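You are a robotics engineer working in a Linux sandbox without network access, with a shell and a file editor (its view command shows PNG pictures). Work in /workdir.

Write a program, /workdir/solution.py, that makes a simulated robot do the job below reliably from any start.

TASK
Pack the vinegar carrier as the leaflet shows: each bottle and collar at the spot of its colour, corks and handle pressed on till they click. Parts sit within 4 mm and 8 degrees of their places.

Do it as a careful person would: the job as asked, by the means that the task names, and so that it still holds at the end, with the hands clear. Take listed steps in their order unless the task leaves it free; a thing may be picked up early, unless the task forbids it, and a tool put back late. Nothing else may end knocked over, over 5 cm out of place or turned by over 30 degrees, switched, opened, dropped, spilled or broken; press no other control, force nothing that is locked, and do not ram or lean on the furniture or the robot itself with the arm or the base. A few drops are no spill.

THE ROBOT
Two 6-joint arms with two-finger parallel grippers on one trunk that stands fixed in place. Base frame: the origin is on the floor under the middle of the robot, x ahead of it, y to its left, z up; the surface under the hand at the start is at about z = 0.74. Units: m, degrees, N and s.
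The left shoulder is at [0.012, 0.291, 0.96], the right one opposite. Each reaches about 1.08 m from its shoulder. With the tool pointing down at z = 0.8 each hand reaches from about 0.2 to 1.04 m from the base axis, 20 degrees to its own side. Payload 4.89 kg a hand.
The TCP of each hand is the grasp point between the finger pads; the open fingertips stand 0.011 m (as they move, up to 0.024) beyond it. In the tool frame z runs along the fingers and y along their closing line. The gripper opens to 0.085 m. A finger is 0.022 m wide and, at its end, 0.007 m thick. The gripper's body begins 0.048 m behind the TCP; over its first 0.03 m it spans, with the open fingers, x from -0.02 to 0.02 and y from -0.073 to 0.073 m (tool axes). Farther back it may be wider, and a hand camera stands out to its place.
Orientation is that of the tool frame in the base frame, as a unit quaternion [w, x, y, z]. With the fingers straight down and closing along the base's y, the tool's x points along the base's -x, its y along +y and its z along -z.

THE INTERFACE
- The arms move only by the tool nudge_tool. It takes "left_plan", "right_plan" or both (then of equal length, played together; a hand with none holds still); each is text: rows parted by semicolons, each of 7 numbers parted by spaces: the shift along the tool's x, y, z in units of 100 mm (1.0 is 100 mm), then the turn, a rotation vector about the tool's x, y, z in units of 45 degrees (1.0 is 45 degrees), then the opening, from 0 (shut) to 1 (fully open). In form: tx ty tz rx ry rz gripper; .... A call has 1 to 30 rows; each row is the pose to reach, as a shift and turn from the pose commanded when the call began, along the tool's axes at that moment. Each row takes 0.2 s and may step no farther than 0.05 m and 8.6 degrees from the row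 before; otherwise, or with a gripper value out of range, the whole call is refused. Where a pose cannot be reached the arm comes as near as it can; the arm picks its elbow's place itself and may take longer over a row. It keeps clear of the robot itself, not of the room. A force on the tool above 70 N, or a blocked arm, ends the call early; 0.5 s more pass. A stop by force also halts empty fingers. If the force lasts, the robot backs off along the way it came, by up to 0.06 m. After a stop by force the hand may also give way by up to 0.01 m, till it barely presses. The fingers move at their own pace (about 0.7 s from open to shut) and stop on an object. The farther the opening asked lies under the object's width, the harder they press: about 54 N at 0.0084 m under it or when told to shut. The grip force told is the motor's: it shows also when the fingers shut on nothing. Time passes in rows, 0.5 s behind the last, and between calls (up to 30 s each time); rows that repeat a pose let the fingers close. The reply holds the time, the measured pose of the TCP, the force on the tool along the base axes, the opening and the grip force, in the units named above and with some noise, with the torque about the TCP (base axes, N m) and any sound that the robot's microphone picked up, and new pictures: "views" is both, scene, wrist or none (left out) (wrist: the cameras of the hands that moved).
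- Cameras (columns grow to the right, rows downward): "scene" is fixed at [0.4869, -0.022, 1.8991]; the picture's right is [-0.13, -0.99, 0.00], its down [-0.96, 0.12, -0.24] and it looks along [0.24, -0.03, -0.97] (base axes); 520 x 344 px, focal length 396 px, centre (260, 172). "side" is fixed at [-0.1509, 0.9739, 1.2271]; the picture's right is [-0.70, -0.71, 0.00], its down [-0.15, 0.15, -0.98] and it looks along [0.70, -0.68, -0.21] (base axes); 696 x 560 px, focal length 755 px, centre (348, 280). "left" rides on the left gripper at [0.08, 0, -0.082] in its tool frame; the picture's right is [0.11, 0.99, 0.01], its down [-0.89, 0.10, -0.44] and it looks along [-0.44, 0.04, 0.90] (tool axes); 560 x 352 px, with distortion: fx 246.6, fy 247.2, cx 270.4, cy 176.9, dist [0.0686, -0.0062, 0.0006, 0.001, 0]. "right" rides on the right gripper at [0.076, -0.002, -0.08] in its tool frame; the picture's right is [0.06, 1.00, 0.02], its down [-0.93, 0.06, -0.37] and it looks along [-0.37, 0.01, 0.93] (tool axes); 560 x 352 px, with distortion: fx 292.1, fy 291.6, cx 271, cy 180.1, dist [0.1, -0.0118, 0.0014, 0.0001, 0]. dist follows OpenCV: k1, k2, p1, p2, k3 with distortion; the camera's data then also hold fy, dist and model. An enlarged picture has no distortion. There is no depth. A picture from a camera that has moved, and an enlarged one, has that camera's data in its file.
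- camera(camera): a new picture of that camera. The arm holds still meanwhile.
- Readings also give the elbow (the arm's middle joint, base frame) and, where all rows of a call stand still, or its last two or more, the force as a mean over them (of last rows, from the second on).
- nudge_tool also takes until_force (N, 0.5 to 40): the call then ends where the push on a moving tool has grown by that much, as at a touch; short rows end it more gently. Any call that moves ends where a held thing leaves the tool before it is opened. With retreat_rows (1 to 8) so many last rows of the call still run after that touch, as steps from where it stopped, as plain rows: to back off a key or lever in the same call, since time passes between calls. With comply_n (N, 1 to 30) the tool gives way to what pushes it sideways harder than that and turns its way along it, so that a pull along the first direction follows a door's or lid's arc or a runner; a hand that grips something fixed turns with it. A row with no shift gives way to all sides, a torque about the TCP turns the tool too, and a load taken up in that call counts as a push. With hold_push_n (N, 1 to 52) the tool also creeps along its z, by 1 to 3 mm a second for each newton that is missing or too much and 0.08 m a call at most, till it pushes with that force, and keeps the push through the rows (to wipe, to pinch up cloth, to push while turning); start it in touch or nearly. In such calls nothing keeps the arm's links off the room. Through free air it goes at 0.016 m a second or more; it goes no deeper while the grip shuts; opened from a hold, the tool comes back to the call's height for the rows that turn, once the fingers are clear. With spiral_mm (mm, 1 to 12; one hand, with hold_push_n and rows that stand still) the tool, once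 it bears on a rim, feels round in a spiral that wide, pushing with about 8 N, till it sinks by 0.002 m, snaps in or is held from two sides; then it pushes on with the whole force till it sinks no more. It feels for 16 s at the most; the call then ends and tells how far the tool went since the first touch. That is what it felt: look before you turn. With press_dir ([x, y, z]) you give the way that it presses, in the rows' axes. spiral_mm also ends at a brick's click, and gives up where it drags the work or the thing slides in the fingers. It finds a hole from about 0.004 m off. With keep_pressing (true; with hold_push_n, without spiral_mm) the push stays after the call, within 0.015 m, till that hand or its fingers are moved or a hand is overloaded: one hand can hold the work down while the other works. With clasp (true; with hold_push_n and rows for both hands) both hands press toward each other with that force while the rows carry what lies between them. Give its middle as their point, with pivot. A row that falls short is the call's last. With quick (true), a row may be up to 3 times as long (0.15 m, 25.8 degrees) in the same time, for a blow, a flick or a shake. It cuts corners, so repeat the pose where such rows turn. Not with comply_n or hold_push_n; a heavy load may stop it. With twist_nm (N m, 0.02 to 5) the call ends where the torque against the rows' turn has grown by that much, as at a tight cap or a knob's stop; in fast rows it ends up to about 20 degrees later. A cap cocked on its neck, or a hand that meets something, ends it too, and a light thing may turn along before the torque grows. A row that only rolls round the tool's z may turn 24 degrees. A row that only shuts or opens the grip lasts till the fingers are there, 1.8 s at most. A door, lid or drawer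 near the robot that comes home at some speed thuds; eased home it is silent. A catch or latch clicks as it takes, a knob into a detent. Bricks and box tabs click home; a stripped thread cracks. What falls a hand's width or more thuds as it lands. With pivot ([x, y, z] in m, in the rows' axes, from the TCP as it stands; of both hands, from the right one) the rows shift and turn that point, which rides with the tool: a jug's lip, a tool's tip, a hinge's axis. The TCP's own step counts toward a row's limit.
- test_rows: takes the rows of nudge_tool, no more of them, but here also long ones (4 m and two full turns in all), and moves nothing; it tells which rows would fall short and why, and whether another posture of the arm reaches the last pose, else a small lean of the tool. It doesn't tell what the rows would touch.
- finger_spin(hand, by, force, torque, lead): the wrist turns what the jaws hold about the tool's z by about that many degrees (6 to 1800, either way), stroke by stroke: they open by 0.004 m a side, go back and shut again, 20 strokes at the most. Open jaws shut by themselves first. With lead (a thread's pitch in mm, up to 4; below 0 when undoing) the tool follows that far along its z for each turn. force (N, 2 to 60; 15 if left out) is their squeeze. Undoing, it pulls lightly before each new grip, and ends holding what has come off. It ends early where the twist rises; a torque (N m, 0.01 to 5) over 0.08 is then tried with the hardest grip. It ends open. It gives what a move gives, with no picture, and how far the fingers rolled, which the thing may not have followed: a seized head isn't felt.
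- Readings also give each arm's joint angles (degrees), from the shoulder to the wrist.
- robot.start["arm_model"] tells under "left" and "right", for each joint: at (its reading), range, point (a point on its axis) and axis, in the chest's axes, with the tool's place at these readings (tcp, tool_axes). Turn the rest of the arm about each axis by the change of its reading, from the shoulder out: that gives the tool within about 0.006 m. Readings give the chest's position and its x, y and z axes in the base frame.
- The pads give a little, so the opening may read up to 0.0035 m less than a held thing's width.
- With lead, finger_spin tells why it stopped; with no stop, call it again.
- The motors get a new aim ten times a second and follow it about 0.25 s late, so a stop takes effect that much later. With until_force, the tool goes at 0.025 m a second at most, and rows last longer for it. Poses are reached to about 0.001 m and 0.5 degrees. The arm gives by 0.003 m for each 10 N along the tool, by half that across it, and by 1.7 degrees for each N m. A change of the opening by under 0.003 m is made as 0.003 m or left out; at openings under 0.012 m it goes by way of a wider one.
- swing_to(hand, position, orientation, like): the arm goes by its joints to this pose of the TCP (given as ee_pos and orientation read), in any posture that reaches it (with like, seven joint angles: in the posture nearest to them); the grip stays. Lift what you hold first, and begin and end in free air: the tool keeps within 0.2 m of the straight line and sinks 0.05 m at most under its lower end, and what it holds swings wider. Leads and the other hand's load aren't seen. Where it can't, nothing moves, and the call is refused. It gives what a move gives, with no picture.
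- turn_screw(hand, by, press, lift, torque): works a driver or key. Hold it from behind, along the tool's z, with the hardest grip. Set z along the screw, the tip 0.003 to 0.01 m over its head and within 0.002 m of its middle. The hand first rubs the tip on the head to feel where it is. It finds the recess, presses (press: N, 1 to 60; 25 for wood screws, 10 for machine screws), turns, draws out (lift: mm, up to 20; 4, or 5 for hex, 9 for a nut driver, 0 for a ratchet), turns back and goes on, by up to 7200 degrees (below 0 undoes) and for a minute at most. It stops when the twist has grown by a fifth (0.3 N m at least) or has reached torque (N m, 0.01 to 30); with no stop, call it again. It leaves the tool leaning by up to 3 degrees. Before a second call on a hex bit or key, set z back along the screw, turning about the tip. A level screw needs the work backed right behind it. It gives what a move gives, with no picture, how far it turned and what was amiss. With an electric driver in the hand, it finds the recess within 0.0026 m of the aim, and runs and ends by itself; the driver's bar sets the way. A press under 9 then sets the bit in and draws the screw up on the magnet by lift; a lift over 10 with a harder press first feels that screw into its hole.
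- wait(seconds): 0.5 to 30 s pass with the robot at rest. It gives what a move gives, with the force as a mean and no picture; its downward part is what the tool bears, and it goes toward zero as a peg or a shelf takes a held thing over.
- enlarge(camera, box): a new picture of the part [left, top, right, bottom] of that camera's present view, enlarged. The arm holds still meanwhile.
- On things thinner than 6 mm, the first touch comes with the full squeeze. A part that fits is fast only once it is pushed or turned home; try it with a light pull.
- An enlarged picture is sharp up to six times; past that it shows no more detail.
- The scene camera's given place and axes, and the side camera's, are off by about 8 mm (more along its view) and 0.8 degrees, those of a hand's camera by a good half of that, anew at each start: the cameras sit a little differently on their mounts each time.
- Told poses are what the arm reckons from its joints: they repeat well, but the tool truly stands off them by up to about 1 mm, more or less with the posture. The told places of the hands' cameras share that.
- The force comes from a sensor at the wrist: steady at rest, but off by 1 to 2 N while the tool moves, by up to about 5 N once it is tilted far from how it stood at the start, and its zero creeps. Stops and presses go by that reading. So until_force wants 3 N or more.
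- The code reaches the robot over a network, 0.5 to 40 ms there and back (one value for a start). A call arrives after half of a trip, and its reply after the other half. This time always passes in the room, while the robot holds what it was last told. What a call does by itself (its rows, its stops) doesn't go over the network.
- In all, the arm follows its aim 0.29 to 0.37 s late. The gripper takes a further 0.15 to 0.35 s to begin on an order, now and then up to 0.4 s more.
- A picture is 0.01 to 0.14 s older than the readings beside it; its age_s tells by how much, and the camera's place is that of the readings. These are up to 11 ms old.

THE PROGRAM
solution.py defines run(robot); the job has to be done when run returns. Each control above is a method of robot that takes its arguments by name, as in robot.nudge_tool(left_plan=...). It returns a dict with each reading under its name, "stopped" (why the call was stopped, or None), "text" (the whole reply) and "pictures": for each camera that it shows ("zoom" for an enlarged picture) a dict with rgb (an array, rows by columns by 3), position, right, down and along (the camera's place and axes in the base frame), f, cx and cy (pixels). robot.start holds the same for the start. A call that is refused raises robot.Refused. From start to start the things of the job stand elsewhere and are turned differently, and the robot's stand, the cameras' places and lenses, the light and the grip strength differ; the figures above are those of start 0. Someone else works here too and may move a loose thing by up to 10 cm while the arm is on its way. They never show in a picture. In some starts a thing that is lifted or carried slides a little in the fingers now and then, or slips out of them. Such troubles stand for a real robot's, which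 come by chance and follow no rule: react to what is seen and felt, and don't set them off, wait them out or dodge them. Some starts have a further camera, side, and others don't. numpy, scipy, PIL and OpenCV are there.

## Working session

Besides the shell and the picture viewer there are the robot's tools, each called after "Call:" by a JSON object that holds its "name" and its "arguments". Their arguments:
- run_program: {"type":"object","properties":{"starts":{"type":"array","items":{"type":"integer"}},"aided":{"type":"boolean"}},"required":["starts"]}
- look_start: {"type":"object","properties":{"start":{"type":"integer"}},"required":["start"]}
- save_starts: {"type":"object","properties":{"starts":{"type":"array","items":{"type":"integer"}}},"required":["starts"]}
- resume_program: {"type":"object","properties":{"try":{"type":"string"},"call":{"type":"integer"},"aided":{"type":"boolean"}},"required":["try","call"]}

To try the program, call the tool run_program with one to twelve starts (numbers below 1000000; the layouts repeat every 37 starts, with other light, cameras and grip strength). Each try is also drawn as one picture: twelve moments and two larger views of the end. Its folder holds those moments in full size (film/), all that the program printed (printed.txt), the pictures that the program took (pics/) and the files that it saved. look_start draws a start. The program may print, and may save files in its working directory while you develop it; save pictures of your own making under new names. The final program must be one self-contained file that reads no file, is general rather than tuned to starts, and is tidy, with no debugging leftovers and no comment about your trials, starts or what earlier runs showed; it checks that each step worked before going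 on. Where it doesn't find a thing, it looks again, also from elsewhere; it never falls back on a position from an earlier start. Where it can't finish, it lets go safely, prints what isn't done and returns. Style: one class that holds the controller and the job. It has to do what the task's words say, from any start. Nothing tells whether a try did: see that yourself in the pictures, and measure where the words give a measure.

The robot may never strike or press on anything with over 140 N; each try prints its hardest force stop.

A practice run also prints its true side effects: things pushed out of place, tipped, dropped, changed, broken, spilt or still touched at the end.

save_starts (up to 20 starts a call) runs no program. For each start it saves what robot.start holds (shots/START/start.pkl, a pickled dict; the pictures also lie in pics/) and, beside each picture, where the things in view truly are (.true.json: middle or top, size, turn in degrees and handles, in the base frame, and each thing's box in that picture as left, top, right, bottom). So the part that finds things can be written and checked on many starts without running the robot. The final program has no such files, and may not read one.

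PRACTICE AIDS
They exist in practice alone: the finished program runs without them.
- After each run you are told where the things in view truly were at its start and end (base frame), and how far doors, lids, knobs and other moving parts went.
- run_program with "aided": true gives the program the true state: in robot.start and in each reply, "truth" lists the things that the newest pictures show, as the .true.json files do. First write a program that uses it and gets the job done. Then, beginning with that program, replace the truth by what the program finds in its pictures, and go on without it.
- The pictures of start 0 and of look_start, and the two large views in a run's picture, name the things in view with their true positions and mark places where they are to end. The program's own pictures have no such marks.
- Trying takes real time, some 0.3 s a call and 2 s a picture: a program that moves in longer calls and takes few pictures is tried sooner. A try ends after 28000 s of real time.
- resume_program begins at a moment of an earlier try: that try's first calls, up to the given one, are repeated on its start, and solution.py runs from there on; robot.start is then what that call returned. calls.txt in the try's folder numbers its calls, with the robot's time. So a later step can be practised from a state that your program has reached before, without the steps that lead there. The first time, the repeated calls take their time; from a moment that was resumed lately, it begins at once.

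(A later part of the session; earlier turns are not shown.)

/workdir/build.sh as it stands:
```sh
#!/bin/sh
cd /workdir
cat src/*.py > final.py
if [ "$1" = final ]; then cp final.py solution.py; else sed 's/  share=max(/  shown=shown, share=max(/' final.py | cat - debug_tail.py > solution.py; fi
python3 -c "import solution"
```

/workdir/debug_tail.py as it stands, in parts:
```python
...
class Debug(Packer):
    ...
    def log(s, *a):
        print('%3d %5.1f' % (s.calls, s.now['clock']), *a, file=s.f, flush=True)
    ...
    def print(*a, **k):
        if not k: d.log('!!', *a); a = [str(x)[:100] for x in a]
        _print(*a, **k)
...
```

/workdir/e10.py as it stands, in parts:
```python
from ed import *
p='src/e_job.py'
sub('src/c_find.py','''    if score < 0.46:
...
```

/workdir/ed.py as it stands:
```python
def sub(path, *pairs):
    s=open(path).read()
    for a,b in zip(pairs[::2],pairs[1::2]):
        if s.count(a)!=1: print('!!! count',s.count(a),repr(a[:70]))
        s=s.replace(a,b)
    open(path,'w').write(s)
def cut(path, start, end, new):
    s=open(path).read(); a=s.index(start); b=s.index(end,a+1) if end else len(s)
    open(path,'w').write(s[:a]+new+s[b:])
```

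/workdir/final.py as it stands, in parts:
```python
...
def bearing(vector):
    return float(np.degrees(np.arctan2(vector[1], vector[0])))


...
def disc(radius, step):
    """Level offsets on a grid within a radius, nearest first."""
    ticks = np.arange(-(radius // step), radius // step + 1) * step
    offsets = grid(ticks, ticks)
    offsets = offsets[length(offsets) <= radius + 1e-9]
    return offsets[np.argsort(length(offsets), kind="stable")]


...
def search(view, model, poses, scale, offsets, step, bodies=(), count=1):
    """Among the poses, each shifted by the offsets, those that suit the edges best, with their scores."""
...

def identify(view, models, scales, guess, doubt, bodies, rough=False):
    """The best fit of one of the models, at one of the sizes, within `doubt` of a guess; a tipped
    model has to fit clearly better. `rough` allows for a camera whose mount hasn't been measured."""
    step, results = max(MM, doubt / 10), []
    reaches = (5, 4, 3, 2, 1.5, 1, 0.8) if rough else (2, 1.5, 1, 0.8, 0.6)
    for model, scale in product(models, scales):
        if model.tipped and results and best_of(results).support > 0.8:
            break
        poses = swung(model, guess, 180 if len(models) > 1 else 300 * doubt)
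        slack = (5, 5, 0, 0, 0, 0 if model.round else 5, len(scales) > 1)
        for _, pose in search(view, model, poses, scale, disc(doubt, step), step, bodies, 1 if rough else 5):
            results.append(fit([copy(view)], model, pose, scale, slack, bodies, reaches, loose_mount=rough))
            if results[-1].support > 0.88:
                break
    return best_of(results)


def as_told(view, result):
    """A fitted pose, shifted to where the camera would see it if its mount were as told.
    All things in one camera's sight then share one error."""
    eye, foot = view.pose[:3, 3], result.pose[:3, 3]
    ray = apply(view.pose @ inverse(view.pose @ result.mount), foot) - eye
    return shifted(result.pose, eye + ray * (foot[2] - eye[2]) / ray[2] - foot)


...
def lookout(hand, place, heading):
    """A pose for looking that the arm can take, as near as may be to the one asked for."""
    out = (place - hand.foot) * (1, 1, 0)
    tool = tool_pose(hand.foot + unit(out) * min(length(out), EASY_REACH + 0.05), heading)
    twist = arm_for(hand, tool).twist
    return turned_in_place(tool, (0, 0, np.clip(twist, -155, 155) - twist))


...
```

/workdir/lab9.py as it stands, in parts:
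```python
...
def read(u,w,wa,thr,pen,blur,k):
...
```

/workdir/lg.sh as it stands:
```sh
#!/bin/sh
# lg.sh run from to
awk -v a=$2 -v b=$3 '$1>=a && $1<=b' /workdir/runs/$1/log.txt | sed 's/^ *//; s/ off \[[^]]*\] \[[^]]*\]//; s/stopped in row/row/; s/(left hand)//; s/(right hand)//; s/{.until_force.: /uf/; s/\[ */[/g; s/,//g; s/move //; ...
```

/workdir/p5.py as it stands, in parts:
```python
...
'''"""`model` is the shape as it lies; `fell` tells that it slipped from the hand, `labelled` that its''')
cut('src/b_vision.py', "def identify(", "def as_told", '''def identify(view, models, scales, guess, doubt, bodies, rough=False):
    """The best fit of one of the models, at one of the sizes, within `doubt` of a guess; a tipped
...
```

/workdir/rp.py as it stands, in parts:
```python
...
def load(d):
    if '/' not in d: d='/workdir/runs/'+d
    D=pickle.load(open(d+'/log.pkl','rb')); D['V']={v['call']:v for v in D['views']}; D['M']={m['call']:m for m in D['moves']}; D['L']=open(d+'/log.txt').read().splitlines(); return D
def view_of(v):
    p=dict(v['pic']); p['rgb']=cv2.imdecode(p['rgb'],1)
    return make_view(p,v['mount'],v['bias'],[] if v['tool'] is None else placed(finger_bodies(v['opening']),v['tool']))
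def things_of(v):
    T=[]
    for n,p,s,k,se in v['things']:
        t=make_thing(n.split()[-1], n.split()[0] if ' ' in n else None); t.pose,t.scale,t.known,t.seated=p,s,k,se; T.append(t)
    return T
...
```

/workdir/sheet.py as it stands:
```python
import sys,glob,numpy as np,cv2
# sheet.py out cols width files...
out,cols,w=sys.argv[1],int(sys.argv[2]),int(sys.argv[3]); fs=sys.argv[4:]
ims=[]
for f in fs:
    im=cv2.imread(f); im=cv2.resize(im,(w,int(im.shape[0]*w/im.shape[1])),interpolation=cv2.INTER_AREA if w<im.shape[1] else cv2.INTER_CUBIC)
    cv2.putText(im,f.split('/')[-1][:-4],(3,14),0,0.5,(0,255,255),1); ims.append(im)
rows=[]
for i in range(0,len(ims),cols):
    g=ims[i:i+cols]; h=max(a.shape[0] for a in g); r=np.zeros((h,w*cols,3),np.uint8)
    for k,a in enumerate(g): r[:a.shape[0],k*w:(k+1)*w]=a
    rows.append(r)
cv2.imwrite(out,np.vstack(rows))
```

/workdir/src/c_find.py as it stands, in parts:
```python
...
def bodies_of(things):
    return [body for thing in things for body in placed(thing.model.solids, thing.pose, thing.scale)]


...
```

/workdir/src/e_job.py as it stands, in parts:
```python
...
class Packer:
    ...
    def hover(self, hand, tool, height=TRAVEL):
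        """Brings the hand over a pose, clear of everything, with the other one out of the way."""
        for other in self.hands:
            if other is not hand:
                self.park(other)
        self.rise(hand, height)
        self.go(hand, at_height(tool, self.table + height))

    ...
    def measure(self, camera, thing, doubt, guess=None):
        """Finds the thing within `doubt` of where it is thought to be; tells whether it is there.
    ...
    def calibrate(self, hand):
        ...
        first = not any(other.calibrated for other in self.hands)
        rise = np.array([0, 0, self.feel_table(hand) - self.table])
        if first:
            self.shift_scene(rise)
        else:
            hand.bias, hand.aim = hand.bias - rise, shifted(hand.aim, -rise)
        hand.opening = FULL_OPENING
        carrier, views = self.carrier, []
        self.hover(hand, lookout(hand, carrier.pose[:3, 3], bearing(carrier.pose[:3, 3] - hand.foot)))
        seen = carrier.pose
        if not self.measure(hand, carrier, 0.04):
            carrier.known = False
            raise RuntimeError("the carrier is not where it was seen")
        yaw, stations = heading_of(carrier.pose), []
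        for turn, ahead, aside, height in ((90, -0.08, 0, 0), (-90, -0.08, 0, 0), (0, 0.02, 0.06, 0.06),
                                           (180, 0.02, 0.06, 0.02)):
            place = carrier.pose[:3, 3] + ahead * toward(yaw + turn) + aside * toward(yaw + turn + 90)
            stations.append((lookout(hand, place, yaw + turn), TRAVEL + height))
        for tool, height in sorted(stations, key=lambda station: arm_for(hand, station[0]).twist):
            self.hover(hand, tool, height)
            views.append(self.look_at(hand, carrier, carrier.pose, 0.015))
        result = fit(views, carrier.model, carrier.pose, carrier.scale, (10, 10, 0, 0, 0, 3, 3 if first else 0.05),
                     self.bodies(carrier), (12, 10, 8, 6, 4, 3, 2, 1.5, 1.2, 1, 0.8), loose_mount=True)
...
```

Call:
{"name": "run_program", "arguments": {"starts": [481012,518013,555014,592015,629016,666017,703018,740019,777020,814021,851022,888023], "aided": true}}

```text
start 481012: the program ran to its end; ended at 541 s after 400 calls; force stops 0; side effects: none; picture: runs/045_start481012/film.png
truly, at the start (base frame, m): bottle carrier middle [0.666, 0.028, 0.852], turned 20.0 degrees; raspberry vinegar bottle middle [0.762, 0.163, 0.826], turned 43.0 degrees; red neck collar middle [0.745, -0.291, 0.744], turned 62.0 degrees; tarragon vinegar bottle middle [0.538, 0.199, 0.826], turned 35.0 degrees; green neck collar middle [0.7, -0.148, 0.744], turned -138.0 degrees; honey vinegar bottle middle [0.759, 0.297, 0.826], turned 82.0 degrees; yellow neck collar middle [0.77, -0.18, 0.744], turned -36.0 degrees; cork stopper middle [0.857, -0.341, 0.75], turned 22.0 degrees; cork stopper middle [0.871, 0.007, 0.75], turned 76.0 degrees; cork stopper middle [0.673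, -0.342, 0.75], turned -99.0 degrees; oak handle middle [0.816, -0.166, 0.744], turned -76.0 degrees
truly, at the end (base frame, m): bottle carrier middle [0.667, 0.029, 0.852], turned 20.0 degrees; raspberry vinegar bottle middle [0.605, 0.006, 0.835], turned 19.0 degrees; red neck collar middle [0.606, 0.006, 0.894], turned 63.0 degrees; tarragon vinegar bottle middle [0.667, 0.029, 0.835], turned 20.0 degrees; green neck collar middle [0.667, 0.029, 0.894], turned -119.0 degrees; honey vinegar bottle middle [0.728, 0.051, 0.835], turned 19.0 degrees; yellow neck collar middle [0.728, 0.051, 0.894], turned -30.0 degrees; cork stopper middle [0.728, 0.051, 0.924], turned 47.0 degrees; cork stopper middle [0.605, 0.006, 0.924], turned 76.0 degrees; cork stopper middle [0.667, 0.029, 0.924], turned -74.0 degrees; oak handle middle [0.667, 0.029, 0.96], turned 20.0 degrees
Setback: the red collar has moved
The carrier is packed.
off 0.8/-1 0.4/0 1.2/-1 0.4 0.3 1.1 1.0 0.7 1.3 0.3
calls 400 clock 540.6 cpu 38

start 518013: the program ran to its end; ended at 703 s after 477 calls; force stops 0; side effects: none; picture: runs/045_start518013/film.png
truly, at the start (base frame, m): bottle carrier middle [0.736, 0.012, 0.846], turned -101.0 degrees; raspberry vinegar bottle middle [0.653, 0.11, 0.821], turned 19.0 degrees; red neck collar middle [0.599, -0.378, 0.74], turned 151.0 degrees; tarragon vinegar bottle middle [0.862, 0.322, 0.821], turned -57.0 degrees; green neck collar middle [0.734, -0.157, 0.74], turned 132.0 degrees; honey vinegar bottle middle [0.892, 0.107, 0.821], turned -7.0 degrees; yellow neck collar middle [0.744, -0.222, 0.74], turned -27.0 degrees; cork stopper middle [0.826, 0.197, 0.746], turned 68.0 degrees; cork stopper middle [0.87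, -0.026, 0.746], turned -58.0 degrees; cork stopper middle [0.604, -0.068, 0.746], turned -119.0 degrees; oak handle middle [0.863, -0.186, 0.74], turned -88.0 degrees
truly, at the end (base frame, m): bottle carrier middle [0.736, 0.011, 0.846], turned -101.0 degrees; raspberry vinegar bottle middle [0.749, 0.073, 0.829], turned -101.0 degrees; red neck collar middle [0.749, 0.073, 0.887], turned -119.0 degrees; tarragon vinegar bottle middle [0.736, 0.011, 0.829], turned -102.0 degrees; green neck collar middle [0.736, 0.011, 0.887], turned 165.0 degrees; honey vinegar bottle middle [0.724, -0.052, 0.829], turned -100.0 degrees; yellow neck collar middle [0.724, -0.052, 0.887], turned 46.0 degrees; cork stopper middle [0.749, 0.073, 0.916], turned 30.0 degrees; cork stopper middle [0.736, 0.011, 0.916], turned -25.0 degrees; cork stopper middle [0.724, -0.052, 0.916], turned -60.0 degrees; oak handle middle [0.736, 0.011, 0.952], turned 79.0 degrees
Setback: stopped in row 6 (left hand): the held thing left the tool; the commanded pose is now the m
Setback: stopped in row 1 (left hand): the held thing left the tool; the commanded pose is now the m
Setback: stopped in row 4 (right hand): the held thing left the tool; the commanded pose is now the 
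The carrier is packed.
off 0.7/0 0.0/-1 0.9/1 0.7 0.3 0.9 0.8 0.4 1.0 0.9
calls 477 clock 703.4 cpu 81 cork cork

start 555014: the program ran to its end; ended at 519 s after 381 calls; force stops 0; side effects: none; picture: runs/045_start555014/film.png
truly, at the start (base frame, m): bottle carrier middle [0.803, 0.068, 0.84], turned -95.0 degrees; raspberry vinegar bottle middle [0.846, 0.333, 0.816], turned -57.0 degrees; red neck collar middle [0.788, -0.075, 0.741], turned -98.0 degrees; tarragon vinegar bottle middle [0.844, 0.466, 0.816], turned -108.0 degrees; green neck collar middle [0.805, -0.298, 0.741], turned -58.0 degrees; honey vinegar bottle middle [0.693, 0.385, 0.816], turned -136.0 degrees; yellow neck collar middle [0.815, -0.25, 0.741], turned 51.0 degrees; cork stopper middle [0.7, -0.049, 0.746], turned 159.0 degrees; cork stopper middle [0.739, -0.244, 0.746], turned 109.0 degrees; cork stopper middle [0.922, -0.335, 0.746], turned -47.0 degrees; oak handle middle [0.921, -0.063, 0.741], turned -97.0 degrees
truly, at the end (base frame, m): bottle carrier middle [0.624, 0.113, 0.84], turned -95.0 degrees; raspberry vinegar bottle middle [0.631, 0.172, 0.824], turned -95.0 degrees; red neck collar middle [0.631, 0.172, 0.878], turned -31.0 degrees; tarragon vinegar bottle middle [0.625, 0.112, 0.824], turned -94.0 degrees; green neck collar middle [0.625, 0.112, 0.878], turned -45.0 degrees; honey vinegar bottle middle [0.62, 0.053, 0.824], turned -93.0 degrees; yellow neck collar middle [0.62, 0.053, 0.878], turned 129.0 degrees; cork stopper middle [0.625, 0.112, 0.905], turned 125.0 degrees; cork stopper middle [0.62, 0.053, 0.905], turned -91.0 degrees; cork stopper middle [0.631, 0.172, 0.905], turned 40.0 degrees; oak handle middle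 [0.624, 0.113, 0.939], turned -95.0 degrees
The carrier is packed.
off 1.8/0 1.4/1 1.4/2 1.8 1.4 1.4 1.8 1.4 1.4 0.5
calls 381 clock 519.1 cpu 33 carrier

start 592015: the program ran to its end; ended at 569 s after 408 calls; force stops 0; side effects: none; picture: runs/045_start592015/film.png
truly, at the start (base frame, m): bottle carrier middle [0.83, 0.16, 0.841], turned -160.0 degrees; raspberry vinegar bottle middle [0.649, 0.415, 0.819], turned -27.0 degrees; red neck collar middle [0.9, -0.236, 0.746], turned 82.0 degrees; tarragon vinegar bottle middle [0.855, 0.271, 0.819], turned -11.0 degrees; green neck collar middle [0.826, -0.101, 0.746], turned 127.0 degrees; honey vinegar bottle middle [0.638, 0.242, 0.819], turned 152.0 degrees; yellow neck collar middle [0.849, -0.192, 0.746], turned -19.0 degrees; cork stopper middle [0.541, -0.064, 0.752], turned -136.0 degrees; cork stopper middle [0.784, 0.037, 0.752], turned -122.0 degrees; cork stopper middle [0.551, 0.035, 0.752], turned -3.0 degrees; oak handle middle [0.936, -0.091, 0.746], turned 83.0 degrees
truly, at the end (base frame, m): bottle carrier middle [0.622, 0.13, 0.841], turned -172.0 degrees; raspberry vinegar bottle middle [0.68, 0.138, 0.826], turned -172.0 degrees; red neck collar middle [0.68, 0.138, 0.878], turned 71.0 degrees; tarragon vinegar bottle middle [0.623, 0.13, 0.826], turned -174.0 degrees; green neck collar middle [0.623, 0.13, 0.878], turned 123.0 degrees; honey vinegar bottle middle [0.565, 0.121, 0.826], turned -173.0 degrees; yellow neck collar middle [0.565, 0.121, 0.878], turned -19.0 degrees; cork stopper middle [0.623, 0.13, 0.904], turned -153.0 degrees; cork stopper middle [0.565, 0.121, 0.904], turned -94.0 degrees; cork stopper middle [0.68, 0.138, 0.904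], turned 49.0 degrees; oak handle middle [0.622, 0.13, 0.937], turned 8.0 degrees
Setback: stopped in row 6 (right hand): the held thing left the tool; the commanded pose is now the 
The carrier is packed.
off 1.1/0 1.0/-2 1.4/-1 1.1 1.1 1.4 1.1 1.1 1.4 1.3
calls 408 clock 568.6 cpu 34 carrier

start 629016: the program ran to its end; ended at 540 s after 418 calls; force stops 0; side effects: none; picture: runs/045_start629016/film.png
truly, at the start (base frame, m): bottle carrier middle [0.619, 0.056, 0.842], turned -81.0 degrees; raspberry vinegar bottle middle [0.739, 0.29, 0.818], turned -40.0 degrees; red neck collar middle [0.674, -0.229, 0.744], turned -79.0 degrees; tarragon vinegar bottle middle [0.637, 0.487, 0.818], turned 94.0 degrees; green neck collar middle [0.696, -0.17, 0.744], turned 117.0 degrees; honey vinegar bottle middle [0.563, 0.341, 0.818], turned -33.0 degrees; yellow neck collar middle [0.742, 0.038, 0.744], turned 14.0 degrees; cork stopper middle [0.512, 0.03, 0.75], turned 161.0 degrees; cork stopper middle [0.784, 0.076, 0.75], turned 9.0 degrees; cork stopper middle [0.855, -0.135, 0.75], turned 164.0 degrees; oak handle middle [0.77, -0.131, 0.744], turned -102.0 degrees
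truly, at the end (base frame, m): bottle carrier middle [0.62, 0.056, 0.842], turned -81.0 degrees; raspberry vinegar bottle middle [0.612, 0.115, 0.826], turned -77.0 degrees; red neck collar middle [0.612, 0.115, 0.879], turned 92.0 degrees; tarragon vinegar bottle middle [0.619, 0.057, 0.826], turned -81.0 degrees; green neck collar middle [0.619, 0.057, 0.879], turned -155.0 degrees; honey vinegar bottle middle [0.629, -0.002, 0.826], turned -81.0 degrees; yellow neck collar middle [0.629, -0.002, 0.879], turned -131.0 degrees; cork stopper middle [0.619, 0.057, 0.906], turned 110.0 degrees; cork stopper middle [0.612, 0.115, 0.906], turned -57.0 degrees; cork stopper middle [0.629, -0.002, 0.906], turned -108.0 degrees; oak handle middle [0.62, 0.056, 0.939], turned -81.0 degrees
The carrier is packed.
off 1.2/4 1.5/0 0.4/0 1.3 1.5 0.5 1.2 1.4 0.2 0.3
calls 418 clock 539.7 cpu 41

start 666017: the program ran to its end; ended at 590 s after 411 calls; force stops 0; side effects: none; picture: runs/045_start666017/film.png
truly, at the start (base frame, m): bottle carrier middle [0.62, 0.042, 0.851], turned 14.0 degrees; raspberry vinegar bottle middle [0.766, 0.263, 0.826], turned 179.0 degrees; red neck collar middle [0.67, -0.313, 0.748], turned 57.0 degrees; tarragon vinegar bottle middle [0.718, 0.425, 0.826], turned -30.0 degrees; green neck collar middle [0.819, -0.148, 0.748], turned -103.0 degrees; honey vinegar bottle middle [0.638, 0.232, 0.826], turned 75.0 degrees; yellow neck collar middle [0.779, -0.205, 0.748], turned -44.0 degrees; cork stopper middle [0.781, 0.026, 0.754], turned 154.0 degrees; cork stopper middle [0.744, -0.374, 0.754], turned 41.0 degrees; cork stopper middle [0.521, -0.137, 0.754], turned 29.0 degrees; oak handle middle [0.893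, -0.06, 0.748], turned 79.0 degrees
truly, at the end (base frame, m): bottle carrier middle [0.62, 0.042, 0.851], turned 14.0 degrees; raspberry vinegar bottle middle [0.56, 0.027, 0.834], turned 14.0 degrees; red neck collar middle [0.56, 0.027, 0.89], turned 70.0 degrees; tarragon vinegar bottle middle [0.62, 0.043, 0.834], turned 13.0 degrees; green neck collar middle [0.62, 0.043, 0.89], turned -95.0 degrees; honey vinegar bottle middle [0.68, 0.058, 0.834], turned 14.0 degrees; yellow neck collar middle [0.68, 0.058, 0.89], turned -31.0 degrees; cork stopper middle [0.68, 0.058, 0.919], turned 144.0 degrees; cork stopper middle [0.56, 0.027, 0.919], turned 60.0 degrees; cork stopper middle [0.62, 0.043, 0.919], turned 52.0 degrees; oak handle middle [0.62, 0.042, 0.954], turned 14.0 degrees
Setback: the cork has moved
The carrier is packed.
off 0.8/0 1.1/-1 0.7/0 0.9 1.2 0.9 0.7 1.0 0.6 0.5
calls 411 clock 590.2 cpu 44 cork

start 703018: the program ran to its end; ended at 573 s after 412 calls; force stops 0; side effects: none; picture: runs/045_start703018/film.png
truly, at the start (base frame, m): bottle carrier middle [0.801, 0.036, 0.85], turned 121.0 degrees; raspberry vinegar bottle middle [0.949, 0.281, 0.825], turned -144.0 degrees; red neck collar middle [0.857, -0.175, 0.745], turned -161.0 degrees; tarragon vinegar bottle middle [0.932, 0.193, 0.825], turned 79.0 degrees; green neck collar middle [0.831, -0.378, 0.745], turned -11.0 degrees; honey vinegar bottle middle [0.774, 0.219, 0.825], turned -57.0 degrees; yellow neck collar middle [0.67, -0.364, 0.745], turned -85.0 degrees; cork stopper middle [0.771, -0.117, 0.751], turned -90.0 degrees; cork stopper middle [0.986, -0.242, 0.751], turned 115.0 degrees; cork stopper middle [0.633, -0.152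, 0.751], turned -134.0 degrees; oak handle middle [0.92, -0.246, 0.745], turned -96.0 degrees
truly, at the end (base frame, m): bottle carrier middle [0.728, 0.066, 0.85], turned 133.0 degrees; raspberry vinegar bottle middle [0.772, 0.02, 0.833], turned 133.0 degrees; red neck collar middle [0.773, 0.02, 0.891], turned 144.0 degrees; tarragon vinegar bottle middle [0.729, 0.067, 0.833], turned 132.0 degrees; green neck collar middle [0.729, 0.067, 0.891], turned -52.0 degrees; honey vinegar bottle middle [0.685, 0.113, 0.833], turned 134.0 degrees; yellow neck collar middle [0.685, 0.113, 0.891], turned -102.0 degrees; cork stopper middle [0.685, 0.113, 0.92], turned 160.0 degrees; cork stopper middle [0.729, 0.067, 0.92], turned 63.0 degrees; cork stopper middle [0.772, 0.02, 0.92], turned 161.0 degrees; oak handle middle [0.728, 0.066, 0.956], turned 133.0 degrees
Setback: the yellow collar has moved
The carrier is packed.
off 0.3/0 1.4/-1 1.2/1 1.2 1.5 1.2 0.6 1.5 1.3 1.0
calls 412 clock 572.9 cpu 44 carrier bottle

start 740019: the program ran to its end; ended at 614 s after 448 calls; force stops 0; side effects: none; picture: runs/045_start740019/film.png
truly, at the start (base frame, m): bottle carrier middle [0.864, 0.082, 0.842], turned 11.0 degrees; raspberry vinegar bottle middle [0.94, 0.224, 0.819], turned -68.0 degrees; red neck collar middle [0.747, -0.094, 0.745], turned -69.0 degrees; tarragon vinegar bottle middle [0.66, 0.059, 0.819], turned 113.0 degrees; green neck collar middle [0.859, -0.357, 0.745], turned 74.0 degrees; honey vinegar bottle middle [0.934, 0.386, 0.819], turned 177.0 degrees; yellow neck collar middle [0.851, -0.247, 0.745], turned 106.0 degrees; cork stopper middle [0.649, -0.273, 0.751], turned -97.0 degrees; cork stopper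 middle [0.698, 0.003, 0.751], turned 3.0 degrees; cork stopper middle [0.718, -0.139, 0.751], turned -172.0 degrees; oak handle middle [0.949, -0.164, 0.745], turned -106.0 degrees
truly, at the end (base frame, m): bottle carrier middle [0.61, 0.203, 0.841], turned -39.0 degrees; raspberry vinegar bottle middle [0.566, 0.239, 0.826], turned -39.0 degrees; red neck collar middle [0.566, 0.239, 0.878], turned -148.0 degrees; tarragon vinegar bottle middle [0.611, 0.203, 0.826], turned -39.0 degrees; green neck collar middle [0.611, 0.203, 0.878], turned 39.0 degrees; honey vinegar bottle middle [0.655, 0.166, 0.826], turned -40.0 degrees; yellow neck collar middle [0.655, 0.166, 0.878], turned 62.0 degrees; cork stopper middle [0.655, 0.166, 0.905], turned -136.0 degrees; cork stopper middle [0.566, 0.239, 0.905], turned -12.0 degrees; cork stopper middle [0.611, 0.203, 0.905], turned 139.0 degrees; oak handle middle [0.61, 0.203, 0.938], turned 140.0 degrees
Setback: stopped in row 5 (left hand): the held thing left the tool; the commanded pose is now the m
The carrier is packed.
off 1.4/0 1.1/0 0.5/-1 1.3 1.0 0.1 1.5 1.2 0.7 1.4
calls 448 clock 613.5 cpu 41 carrier

start 777020: the program ran to its end; ended at 572 s after 414 calls; force stops 0; side effects: none; picture: runs/045_start777020/film.png
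truly, at the start (base frame, m): bottle carrier middle [0.867, -0.016, 0.857], turned -173.0 degrees; raspberry vinegar bottle middle [0.77, 0.167, 0.832], turned 162.0 degrees; red neck collar middle [0.758, -0.324, 0.753], turned 172.0 degrees; tarragon vinegar bottle middle [1.008, 0.029, 0.832], turned -99.0 degrees; green neck collar middle [0.796, -0.454, 0.753], turned -128.0 degrees; honey vinegar bottle middle [0.869, 0.239, 0.832], turned -129.0 degrees; yellow neck collar middle [0.726, -0.175, 0.753], turned 141.0 degrees; cork stopper middle [0.922, -0.383, 0.759], turned 35.0 degrees; cork stopper middle [0.681, -0.422, 0.759], turned -70.0 degrees; cork stopper middle [0.919, -0.196, 0.759], turned -66.0 degrees; oak handle middle [0.848, -0.253, 0.753], turned -108.0 degrees
truly, at the end (base frame, m): bottle carrier middle [0.718, -0.015, 0.857], turned -173.0 degrees; raspberry vinegar bottle middle [0.78, -0.007, 0.84], turned -173.0 degrees; red neck collar middle [0.78, -0.007, 0.897], turned -177.0 degrees; tarragon vinegar bottle middle [0.718, -0.014, 0.84], turned -175.0 degrees; green neck collar middle [0.718, -0.014, 0.897], turned -104.0 degrees; honey vinegar bottle middle [0.655, -0.023, 0.84], turned -175.0 degrees; yellow neck collar middle [0.656, -0.023, 0.897], turned 68.0 degrees; cork stopper middle [0.655, -0.023, 0.926], turned 46.0 degrees; cork stopper middle [0.718, -0.014, 0.926], turned -49.0 degrees; cork stopper middle [0.78, -0.007, 0.926], turned -44.0 degrees; oak handle middle [0.718, -0.015, 0.961], turned -173.0 degrees
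Setback: the carrier is not where it was seen
Setback: the carrier is not where it was seen
The carrier is packed.
off 0.7/0 1.0/-2 0.8/-2 0.7 1.0 0.7 0.9 1.1 0.9 0.5
calls 414 clock 571.7 cpu 39 carrier bottle

start 814021: the program ran to its end; ended at 577 s after 435 calls; force stops 0; side effects: none; picture: runs/045_start814021/film.png
truly, at the start (base frame, m): bottle carrier middle [0.693, 0.155, 0.849], turned -84.0 degrees; raspberry vinegar bottle middle [0.537, 0.226, 0.826], turned 107.0 degrees; red neck collar middle [0.704, -0.027, 0.751], turned -127.0 degrees; tarragon vinegar bottle middle [0.859, 0.373, 0.826], turned 60.0 degrees; green neck collar middle [0.703, -0.144, 0.751], turned -163.0 degrees; honey vinegar bottle middle [0.708, 0.512, 0.826], turned 11.0 degrees; yellow neck collar middle [0.747, -0.052, 0.751], turned 3.0 degrees; cork stopper middle [0.462, -0.146, 0.756], turned -112.0 degrees; cork stopper middle [0.572, 0.094, 0.756], turned -78.0 degrees; cork stopper middle [0.719, -0.241, 0.756], turned 23.0 degrees; oak handle middle [0.825, -0.07, 0.751], turned -94.0 degrees; leaflet middle [0.984, -0.143, 0.877], turned -89.0 degrees
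truly, at the end (base frame, m): bottle carrier middle [0.678, 0.126, 0.849], turned -61.0 degrees; raspberry vinegar bottle middle [0.65, 0.179, 0.833], turned -61.0 degrees; red neck collar middle [0.65, 0.179, 0.887], turned 44.0 degrees; tarragon vinegar bottle middle [0.678, 0.126, 0.833], turned -60.0 degrees; green neck collar middle [0.678, 0.126, 0.887], turned -49.0 degrees; honey vinegar bottle middle [0.707, 0.074, 0.833], turned -61.0 degrees; yellow neck collar middle [0.707, 0.074, 0.887], turned -65.0 degrees; cork stopper middle [0.707, 0.074, 0.915], turned 164.0 degrees; cork stopper middle [0.65, 0.179, 0.915], turned -119.0 degrees; cork stopper middle [0.678, 0.126, 0.915], turned 137.0 degrees; oak handle middle [0.678, 0.126, 0.948], turned -61.0 degrees
The carrier is packed.
off 1.6/0 0.1/1 0.3/0 1.6 0.1 0.3 1.8 0.9 1.0 0.7
calls 435 clock 577.0 cpu 40 carrier

start 851022: the program ran to its end; ended at 641 s after 462 calls; force stops 0; side effects: none; picture: runs/045_start851022/film.png
truly, at the start (base frame, m): bottle carrier middle [0.852, 0.222, 0.862], turned 155.0 degrees; raspberry vinegar bottle middle [0.923, 0.311, 0.836], turned -168.0 degrees; red neck collar middle [0.835, -0.166, 0.752], turned -104.0 degrees; tarragon vinegar bottle middle [0.724, 0.366, 0.836], turned -67.0 degrees; green neck collar middle [0.964, -0.216, 0.752], turned -173.0 degrees; honey vinegar bottle middle [0.878, 0.459, 0.836], turned 101.0 degrees; yellow neck collar middle [0.841, -0.01, 0.752], turned 145.0 degrees; cork stopper middle [0.604, -0.201, 0.758], turned 116.0 degrees; cork stopper middle [0.743, -0.05, 0.758], turned -114.0 degrees; cork stopper middle [0.884, 0.043, 0.758], turned 156.0 degrees; oak handle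 middle [0.95, -0.028, 0.752], turned -86.0 degrees
truly, at the end (base frame, m): bottle carrier middle [0.658, 0.133, 0.862], turned 155.0 degrees; raspberry vinegar bottle middle [0.719, 0.105, 0.844], turned 155.0 degrees; red neck collar middle [0.719, 0.105, 0.904], turned -134.0 degrees; tarragon vinegar bottle middle [0.659, 0.134, 0.844], turned 155.0 degrees; green neck collar middle [0.659, 0.134, 0.904], turned 159.0 degrees; honey vinegar bottle middle [0.598, 0.161, 0.844], turned 155.0 degrees; yellow neck collar middle [0.598, 0.161, 0.904], turned 100.0 degrees; cork stopper middle [0.598, 0.161, 0.935], turned 80.0 degrees; cork stopper middle [0.719, 0.105, 0.935], turned -120.0 degrees; cork stopper middle [0.659, 0.134, 0.935], turned 145.0 degrees; oak handle middle [0.658, 0.133, 0.972], turned -25.0 degrees
Setback: stopped in row 5 (left hand): the held thing left the tool; the commanded pose is now the m
The carrier is packed.
off 0.7/0 1.4/0 0.5/0 0.8 1.5 0.6 0.8 1.5 0.6 0.4
calls 462 clock 640.9 cpu 55 carrier handle

start 888023: the program ran to its end; ended at 657 s after 481 calls; force stops 0; side effects: none; picture: runs/045_start888023/film.png
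truly, at the start (base frame, m): bottle carrier middle [0.856, 0.181, 0.847], turned -152.0 degrees; raspberry vinegar bottle middle [0.845, 0.43, 0.823], turned -91.0 degrees; red neck collar middle [0.902, -0.24, 0.744], turned 106.0 degrees; tarragon vinegar bottle middle [0.817, 0.311, 0.823], turned -51.0 degrees; green neck collar middle [0.716, -0.123, 0.744], turned 92.0 degrees; honey vinegar bottle middle [0.738, 0.297, 0.823], turned -53.0 degrees; yellow neck collar middle [0.754, -0.026, 0.744], turned 78.0 degrees; cork stopper middle [0.613, 0.039, 0.75], turned 38.0 degrees; cork stopper middle [0.689, -0.333, 0.75], turned 138.0 degrees; cork stopper middle [1.008, -0.007, 0.75], turned -85.0 degrees; oak handle middle [0.927, -0.061, 0.744], turned -89.0 degrees
truly, at the end (base frame, m): bottle carrier middle [0.601, 0.137, 0.847], turned -164.0 degrees; raspberry vinegar bottle middle [0.662, 0.154, 0.831], turned -164.0 degrees; red neck collar middle [0.662, 0.154, 0.887], turned 118.0 degrees; tarragon vinegar bottle middle [0.602, 0.137, 0.831], turned -165.0 degrees; green neck collar middle [0.602, 0.137, 0.887], turned 109.0 degrees; honey vinegar bottle middle [0.542, 0.119, 0.831], turned -165.0 degrees; yellow neck collar middle [0.543, 0.119, 0.887], turned 14.0 degrees; cork stopper middle [0.662, 0.154, 0.916], turned -11.0 degrees; cork stopper middle [0.542, 0.119, 0.916], turned 121.0 degrees; cork stopper middle [0.602, 0.137, 0.916], turned -38.0 degrees; oak handle middle [0.601, 0.137, 0.951], turned -164.0 degrees
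Setback: stopped in row 5 (right hand): the held thing left the tool; the commanded pose is now the 
The carrier is packed.
off 1.2/0 1.2/-1 1.4/-1 1.0 1.0 2.2 T3 1.3 1.3 1.5 1.0
calls 481 clock 657.5 cpu 55 carrier cork cork
```

```bash
cd /workdir && ./lg.sh 045_start777020 0 75 | grep -v "^[0-9]* [lr] " | grep "carrier\|calib\|Setb\|leaflet"; grep "twist red" runs/045_start629016/log.txt; python3 sheet.py v/s9.png 3 520 $(ls runs/045_start777020/m0[0-6]*_carrier.jpg | head -6)
```

```text
4 M scene leaflet True sup 1.00/1.00 sh 0.75 [1029.3 -295.7 740. ] d [11.4 -2.3] 
5 M scene carrier True sup 0.89/0.78 sh 1.00 [866.1 -3.8 740. ] d [-5.3 4.8] err [-0.9 12.2 -5.2] tilt 0 yaw -0.6
27 M right carrier True sup 0.70/0.44 sh 0.78 [868. -14.3 745.2] d [-3.4 -4.9] err [1. 1.7 0.6] tilt 0 yaw -0.1
37 calib right sup 0.88 scale 1.0149 [0.1 -0.1 -0.5] [0.7 -0.1 -0. ] table 0.7452 [0. 0. 0.] [-5.3 -5.7 5.2] 1 ('yellow' 'green' 'red') err [-0.8 0.9 
39 M right carrier True sup 0.76/0.70 sh 0.85 [866.4 -14.7 745.2] d [0.2 0.4] err [-0.6 1.3 0.3] tilt 0 yaw -0.1
40 == bring carrier
43 M right carrier True sup 0.89/0.86 sh 0.91 [866.6 -14.6 745.2] d [0.4 0.3] err [-0.4 1.4 0.3] tilt 0 yaw -0.2
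47 took carrier sup 0.85/0.85 sh 0.79 [-1. -98.3 84.8] d [-1. -0.9 0.3] raw [0. 0. 0.] 0.0 err [0.2 1.8 0.3] tilt 0 yaw -0.2
54 M right carrier True sup 0.83/0.78 sh 0.85 [716.7 -14.4 745.2] d [-0.6 -0.3] err [-0.3 0.6 0.3] tilt 0 yaw -0.1
62 M left carrier False sup 0.45/0.38 sh 0.90 [719.6 -20.4 745.2] d [2.6 -6.1] err [2.6 -5.4 0.3] tilt 0 yaw 1.2
62 calib left sup 0.45 scale 1.0149 [0.9 -0.1 1.3] [0. -0.5 -0.3] table 0.7452 [0. 0. 0.1] [-5.3 -5.7 5.2] 1 ('yellow' 'green' 'red') err [2.6 -5.4 0.
62 !! Setback: the carrier is not where it was seen
65 M scene carrier True sup 0.92/0.82 sh 1.00 [711.1 -8.3 745.2] d [-4.6 5.4] err [-5.9 6.7 0.3] tilt 0 yaw -0.4
67 M right carrier True sup 0.84/0.79 sh 0.84 [716.7 -14.3 745.2] d [1.2 0.3] err [-0.3 0.7 0.3] tilt 0 yaw -0.1
75 M left carrier False sup 0.42/0.36 sh 0.92 [720.2 -20.2 745.2] d [4.2 -5.8] err [3.2 -5.2 0.3] tilt 0 yaw 1.2
75 calib left sup 0.42 scale 1.0149 [0.5 -0.5 0.9] [-0.2 -0.4 -0.2] table 0.7452 [0. 0. 0.1] [-5.3 -5.7 5.2] 1 ('yellow' 'green' 'red') err [3.2 -5.2 
75 !! Setback: the carrier is not where it was seen
 97 140.9 == twist red bottle 3.5 true 4.4 off 1.0
```

View /workdir/v/s9.png

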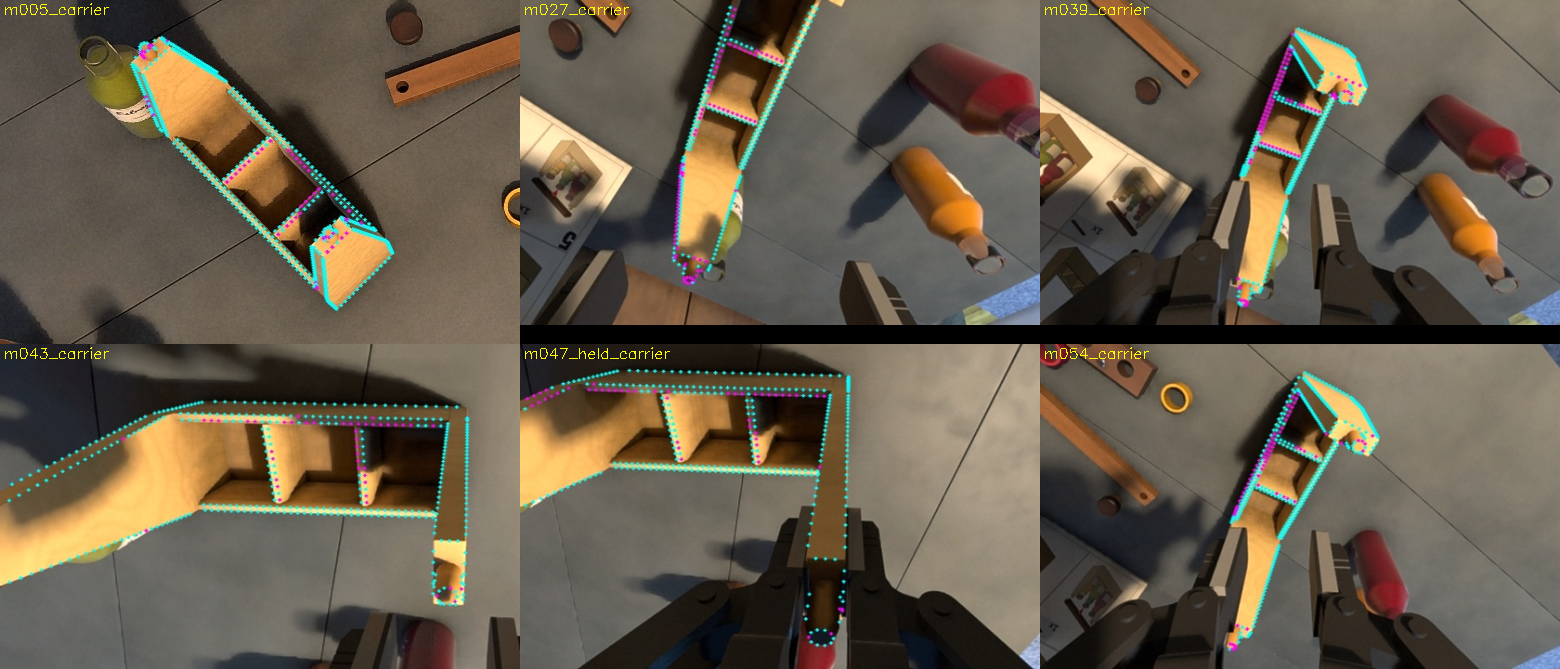

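```bash
cd /workdir && grep "calib left\|measure left carrier" runs/045_start777020/log.txt | head -7 | tail -3 | tr -s ' ' | cut -c1-170; python3 - <<'E'
import glob,re,numpy as np
S=[]
for f in sorted(glob.glob('runs/0[2-4]*/log.txt')):
    t=open(f).read()
    for h in ('left','right'):
        m=re.search(r'measure %s carrier (\w+) sup ([\d.]+)/([\d.]+)'%h,t)
        if m: S.append((float(m[2]),float(m[3]),f[5:-8],h))
S.sort(); print(len(S),S[:14])
E
```

```text
 88 154.3 measure left carrier True sup 0.81/0.80 sh 0.85 [716.7 -17.8 745.2] d [ 0.8 -3.3] err [-0.3 -2.8 0.3] tilt 0 yaw -0.3
 98 170.3 calib left sup 0.87 scale 1.0145 [ 1.7 -1.6 6.6] [ 0.1 -0. -0.2] table 0.7452 [0. 0. 0.1] [-5.3 -5.7 5.2] 1 ('yellow', 'green', 'red') err [-0.4 -0.4 0.3] tilt 
113 187.0 measure left carrier True sup 0.92/0.91 sh 0.50 [716.7 -15.8 745.2] d [ 0.1 -0.4] err [-0.3 -0.8 0.3] tilt 0 yaw 0.1
284 [(0.34, 0.13, '031_start57', 'left'), (0.43, 0.26, '031_start57', 'right'), (0.44, 0.43, '030_start30', 'left'), (0.45, 0.38, '045_start777020', 'left'), (0.5, 0.47, '034_start104', 'left'), (0.51, 0.49, '032_start67', 'right'), (0.54, 0.52, '023_start79', 'left'), (0.62, 0.55, '035_start134', 'left'), (0.7, 0.43, '032_start94', 'right'), (0.7, 0.44, '045_start777020', 'right'), (0.7, 0.59, '043_start72', 'right'), (0.7, 0.62, '034_start131', 'right'), (0.71, 0.55, '032_start57', 'right'), (0.71, 0.68, '034_start103', 'left')]
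```

```bash
cd /workdir && cat > w30.py <<'E'
from rp import *
import time
src=open('src/b_vision.py').read(); src=src[src.index('def identify'):src.index('def as_told')]
for r,h in (('031_start57','left'),('031_start57','right'),('030_start30','left'),('045_start777020','left'),('034_start104','left'),('032_start67','right'),('023_start79','left'),('035_start134','left'),('032_start94','right'),('045_start777020','right')):
    D=load(r); l=[l for l in D['L'] if 'measure %s carrier'%h in l][0]; c=int(l.split()[0]); v=D['V'][c]; T=things_of(v); t=T[1]; o=[]
    first=not any('calib' in x and int(x.split()[0])<c for x in D['L'])
    for n in (1,3,5):
        exec(src.replace('1 if rough else 5',str(n))); t0=time.time()
        x=identify(view_of(v),[t.model],np.arange(0.92,1.09,.02) if first else [t.scale],t.pose,.04,bodies_of([q for q in T if q is not t and q.known]),True); o.append('%.2f (%.1fs)'%(x.support,time.time()-t0))
    print(r,h,first,*o)
E
python3 w30.py
```

```text
Traceback (most recent call last):
  File "/workdir/w30.py", line 9, in <module>
    x=identify(view_of(v),[t.model],np.arange(0.92,1.09,.02) if first else [t.scale],t.pose,.04,bodies_of([q for q in T if q is not t and q.known]),True); o.append('%.2f (%.1fs)'%(x.support,time.time()-t0))
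  File "<string>", line 9, in identify
  File "<string>", line 508, in swung
  File "<string>", line 59, in turned_in_place
TypeError: 'NoneType' object is not subscriptable
```

```bash
cd /workdir && sed -i "s/('031_start57','left'),('031_start57','right'),//" w30.py && python3 w30.py
```

```text
030_start30 left True 0.94 (1.5s) 0.94 (2.0s) 0.94 (2.5s)
045_start777020 left False 0.45 (0.2s) 0.81 (0.4s) 0.81 (0.5s)
034_start104 left True 0.50 (1.5s) 0.88 (3.1s) 0.88 (4.3s)
032_start67 right False 0.71 (0.2s) 0.71 (0.3s) 0.71 (0.4s)
023_start79 left True 0.76 (1.4s) 0.77 (3.0s) 0.77 (4.5s)
035_start134 left True 0.62 (1.4s) 0.62 (2.8s) 0.62 (4.5s)
032_start94 right True 0.70 (1.3s) 0.71 (2.5s) 0.71 (3.8s)
045_start777020 right True 0.70 (1.3s) 0.70 (2.7s) 0.70 (3.9s)
```

```bash
cd /workdir && python3 - <<'E'
from ed import sub
sub('src/b_vision.py','''        for _, pose in search(view, model, poses, scale, disc(doubt, step), step, bodies, 1 if rough else 5):
''','''        count = 1 if rough and model.round else 5
        for _, pose in search(view, model, poses, scale, disc(doubt, step), step, bodies, count):
''')
sub('src/e_job.py','''        self.hover(hand, lookout(hand, carrier.pose[:3, 3], bearing(carrier.pose[:3, 3] - hand.foot)))
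        seen = carrier.pose
        if not self.measure(hand, carrier, 0.04):
            carrier.known = False
''','''        seen = carrier.pose
        self.hover(hand, lookout(hand, seen[:3, 3], bearing(seen[:3, 3] - hand.foot) + 50 * carrier.misses))
        if not self.measure(hand, carrier, 0.04):
            carrier.known = False
            carrier.misses += 1
''')
E
./build.sh; awk 'length>120' final.py
```

```text
(no output)
```

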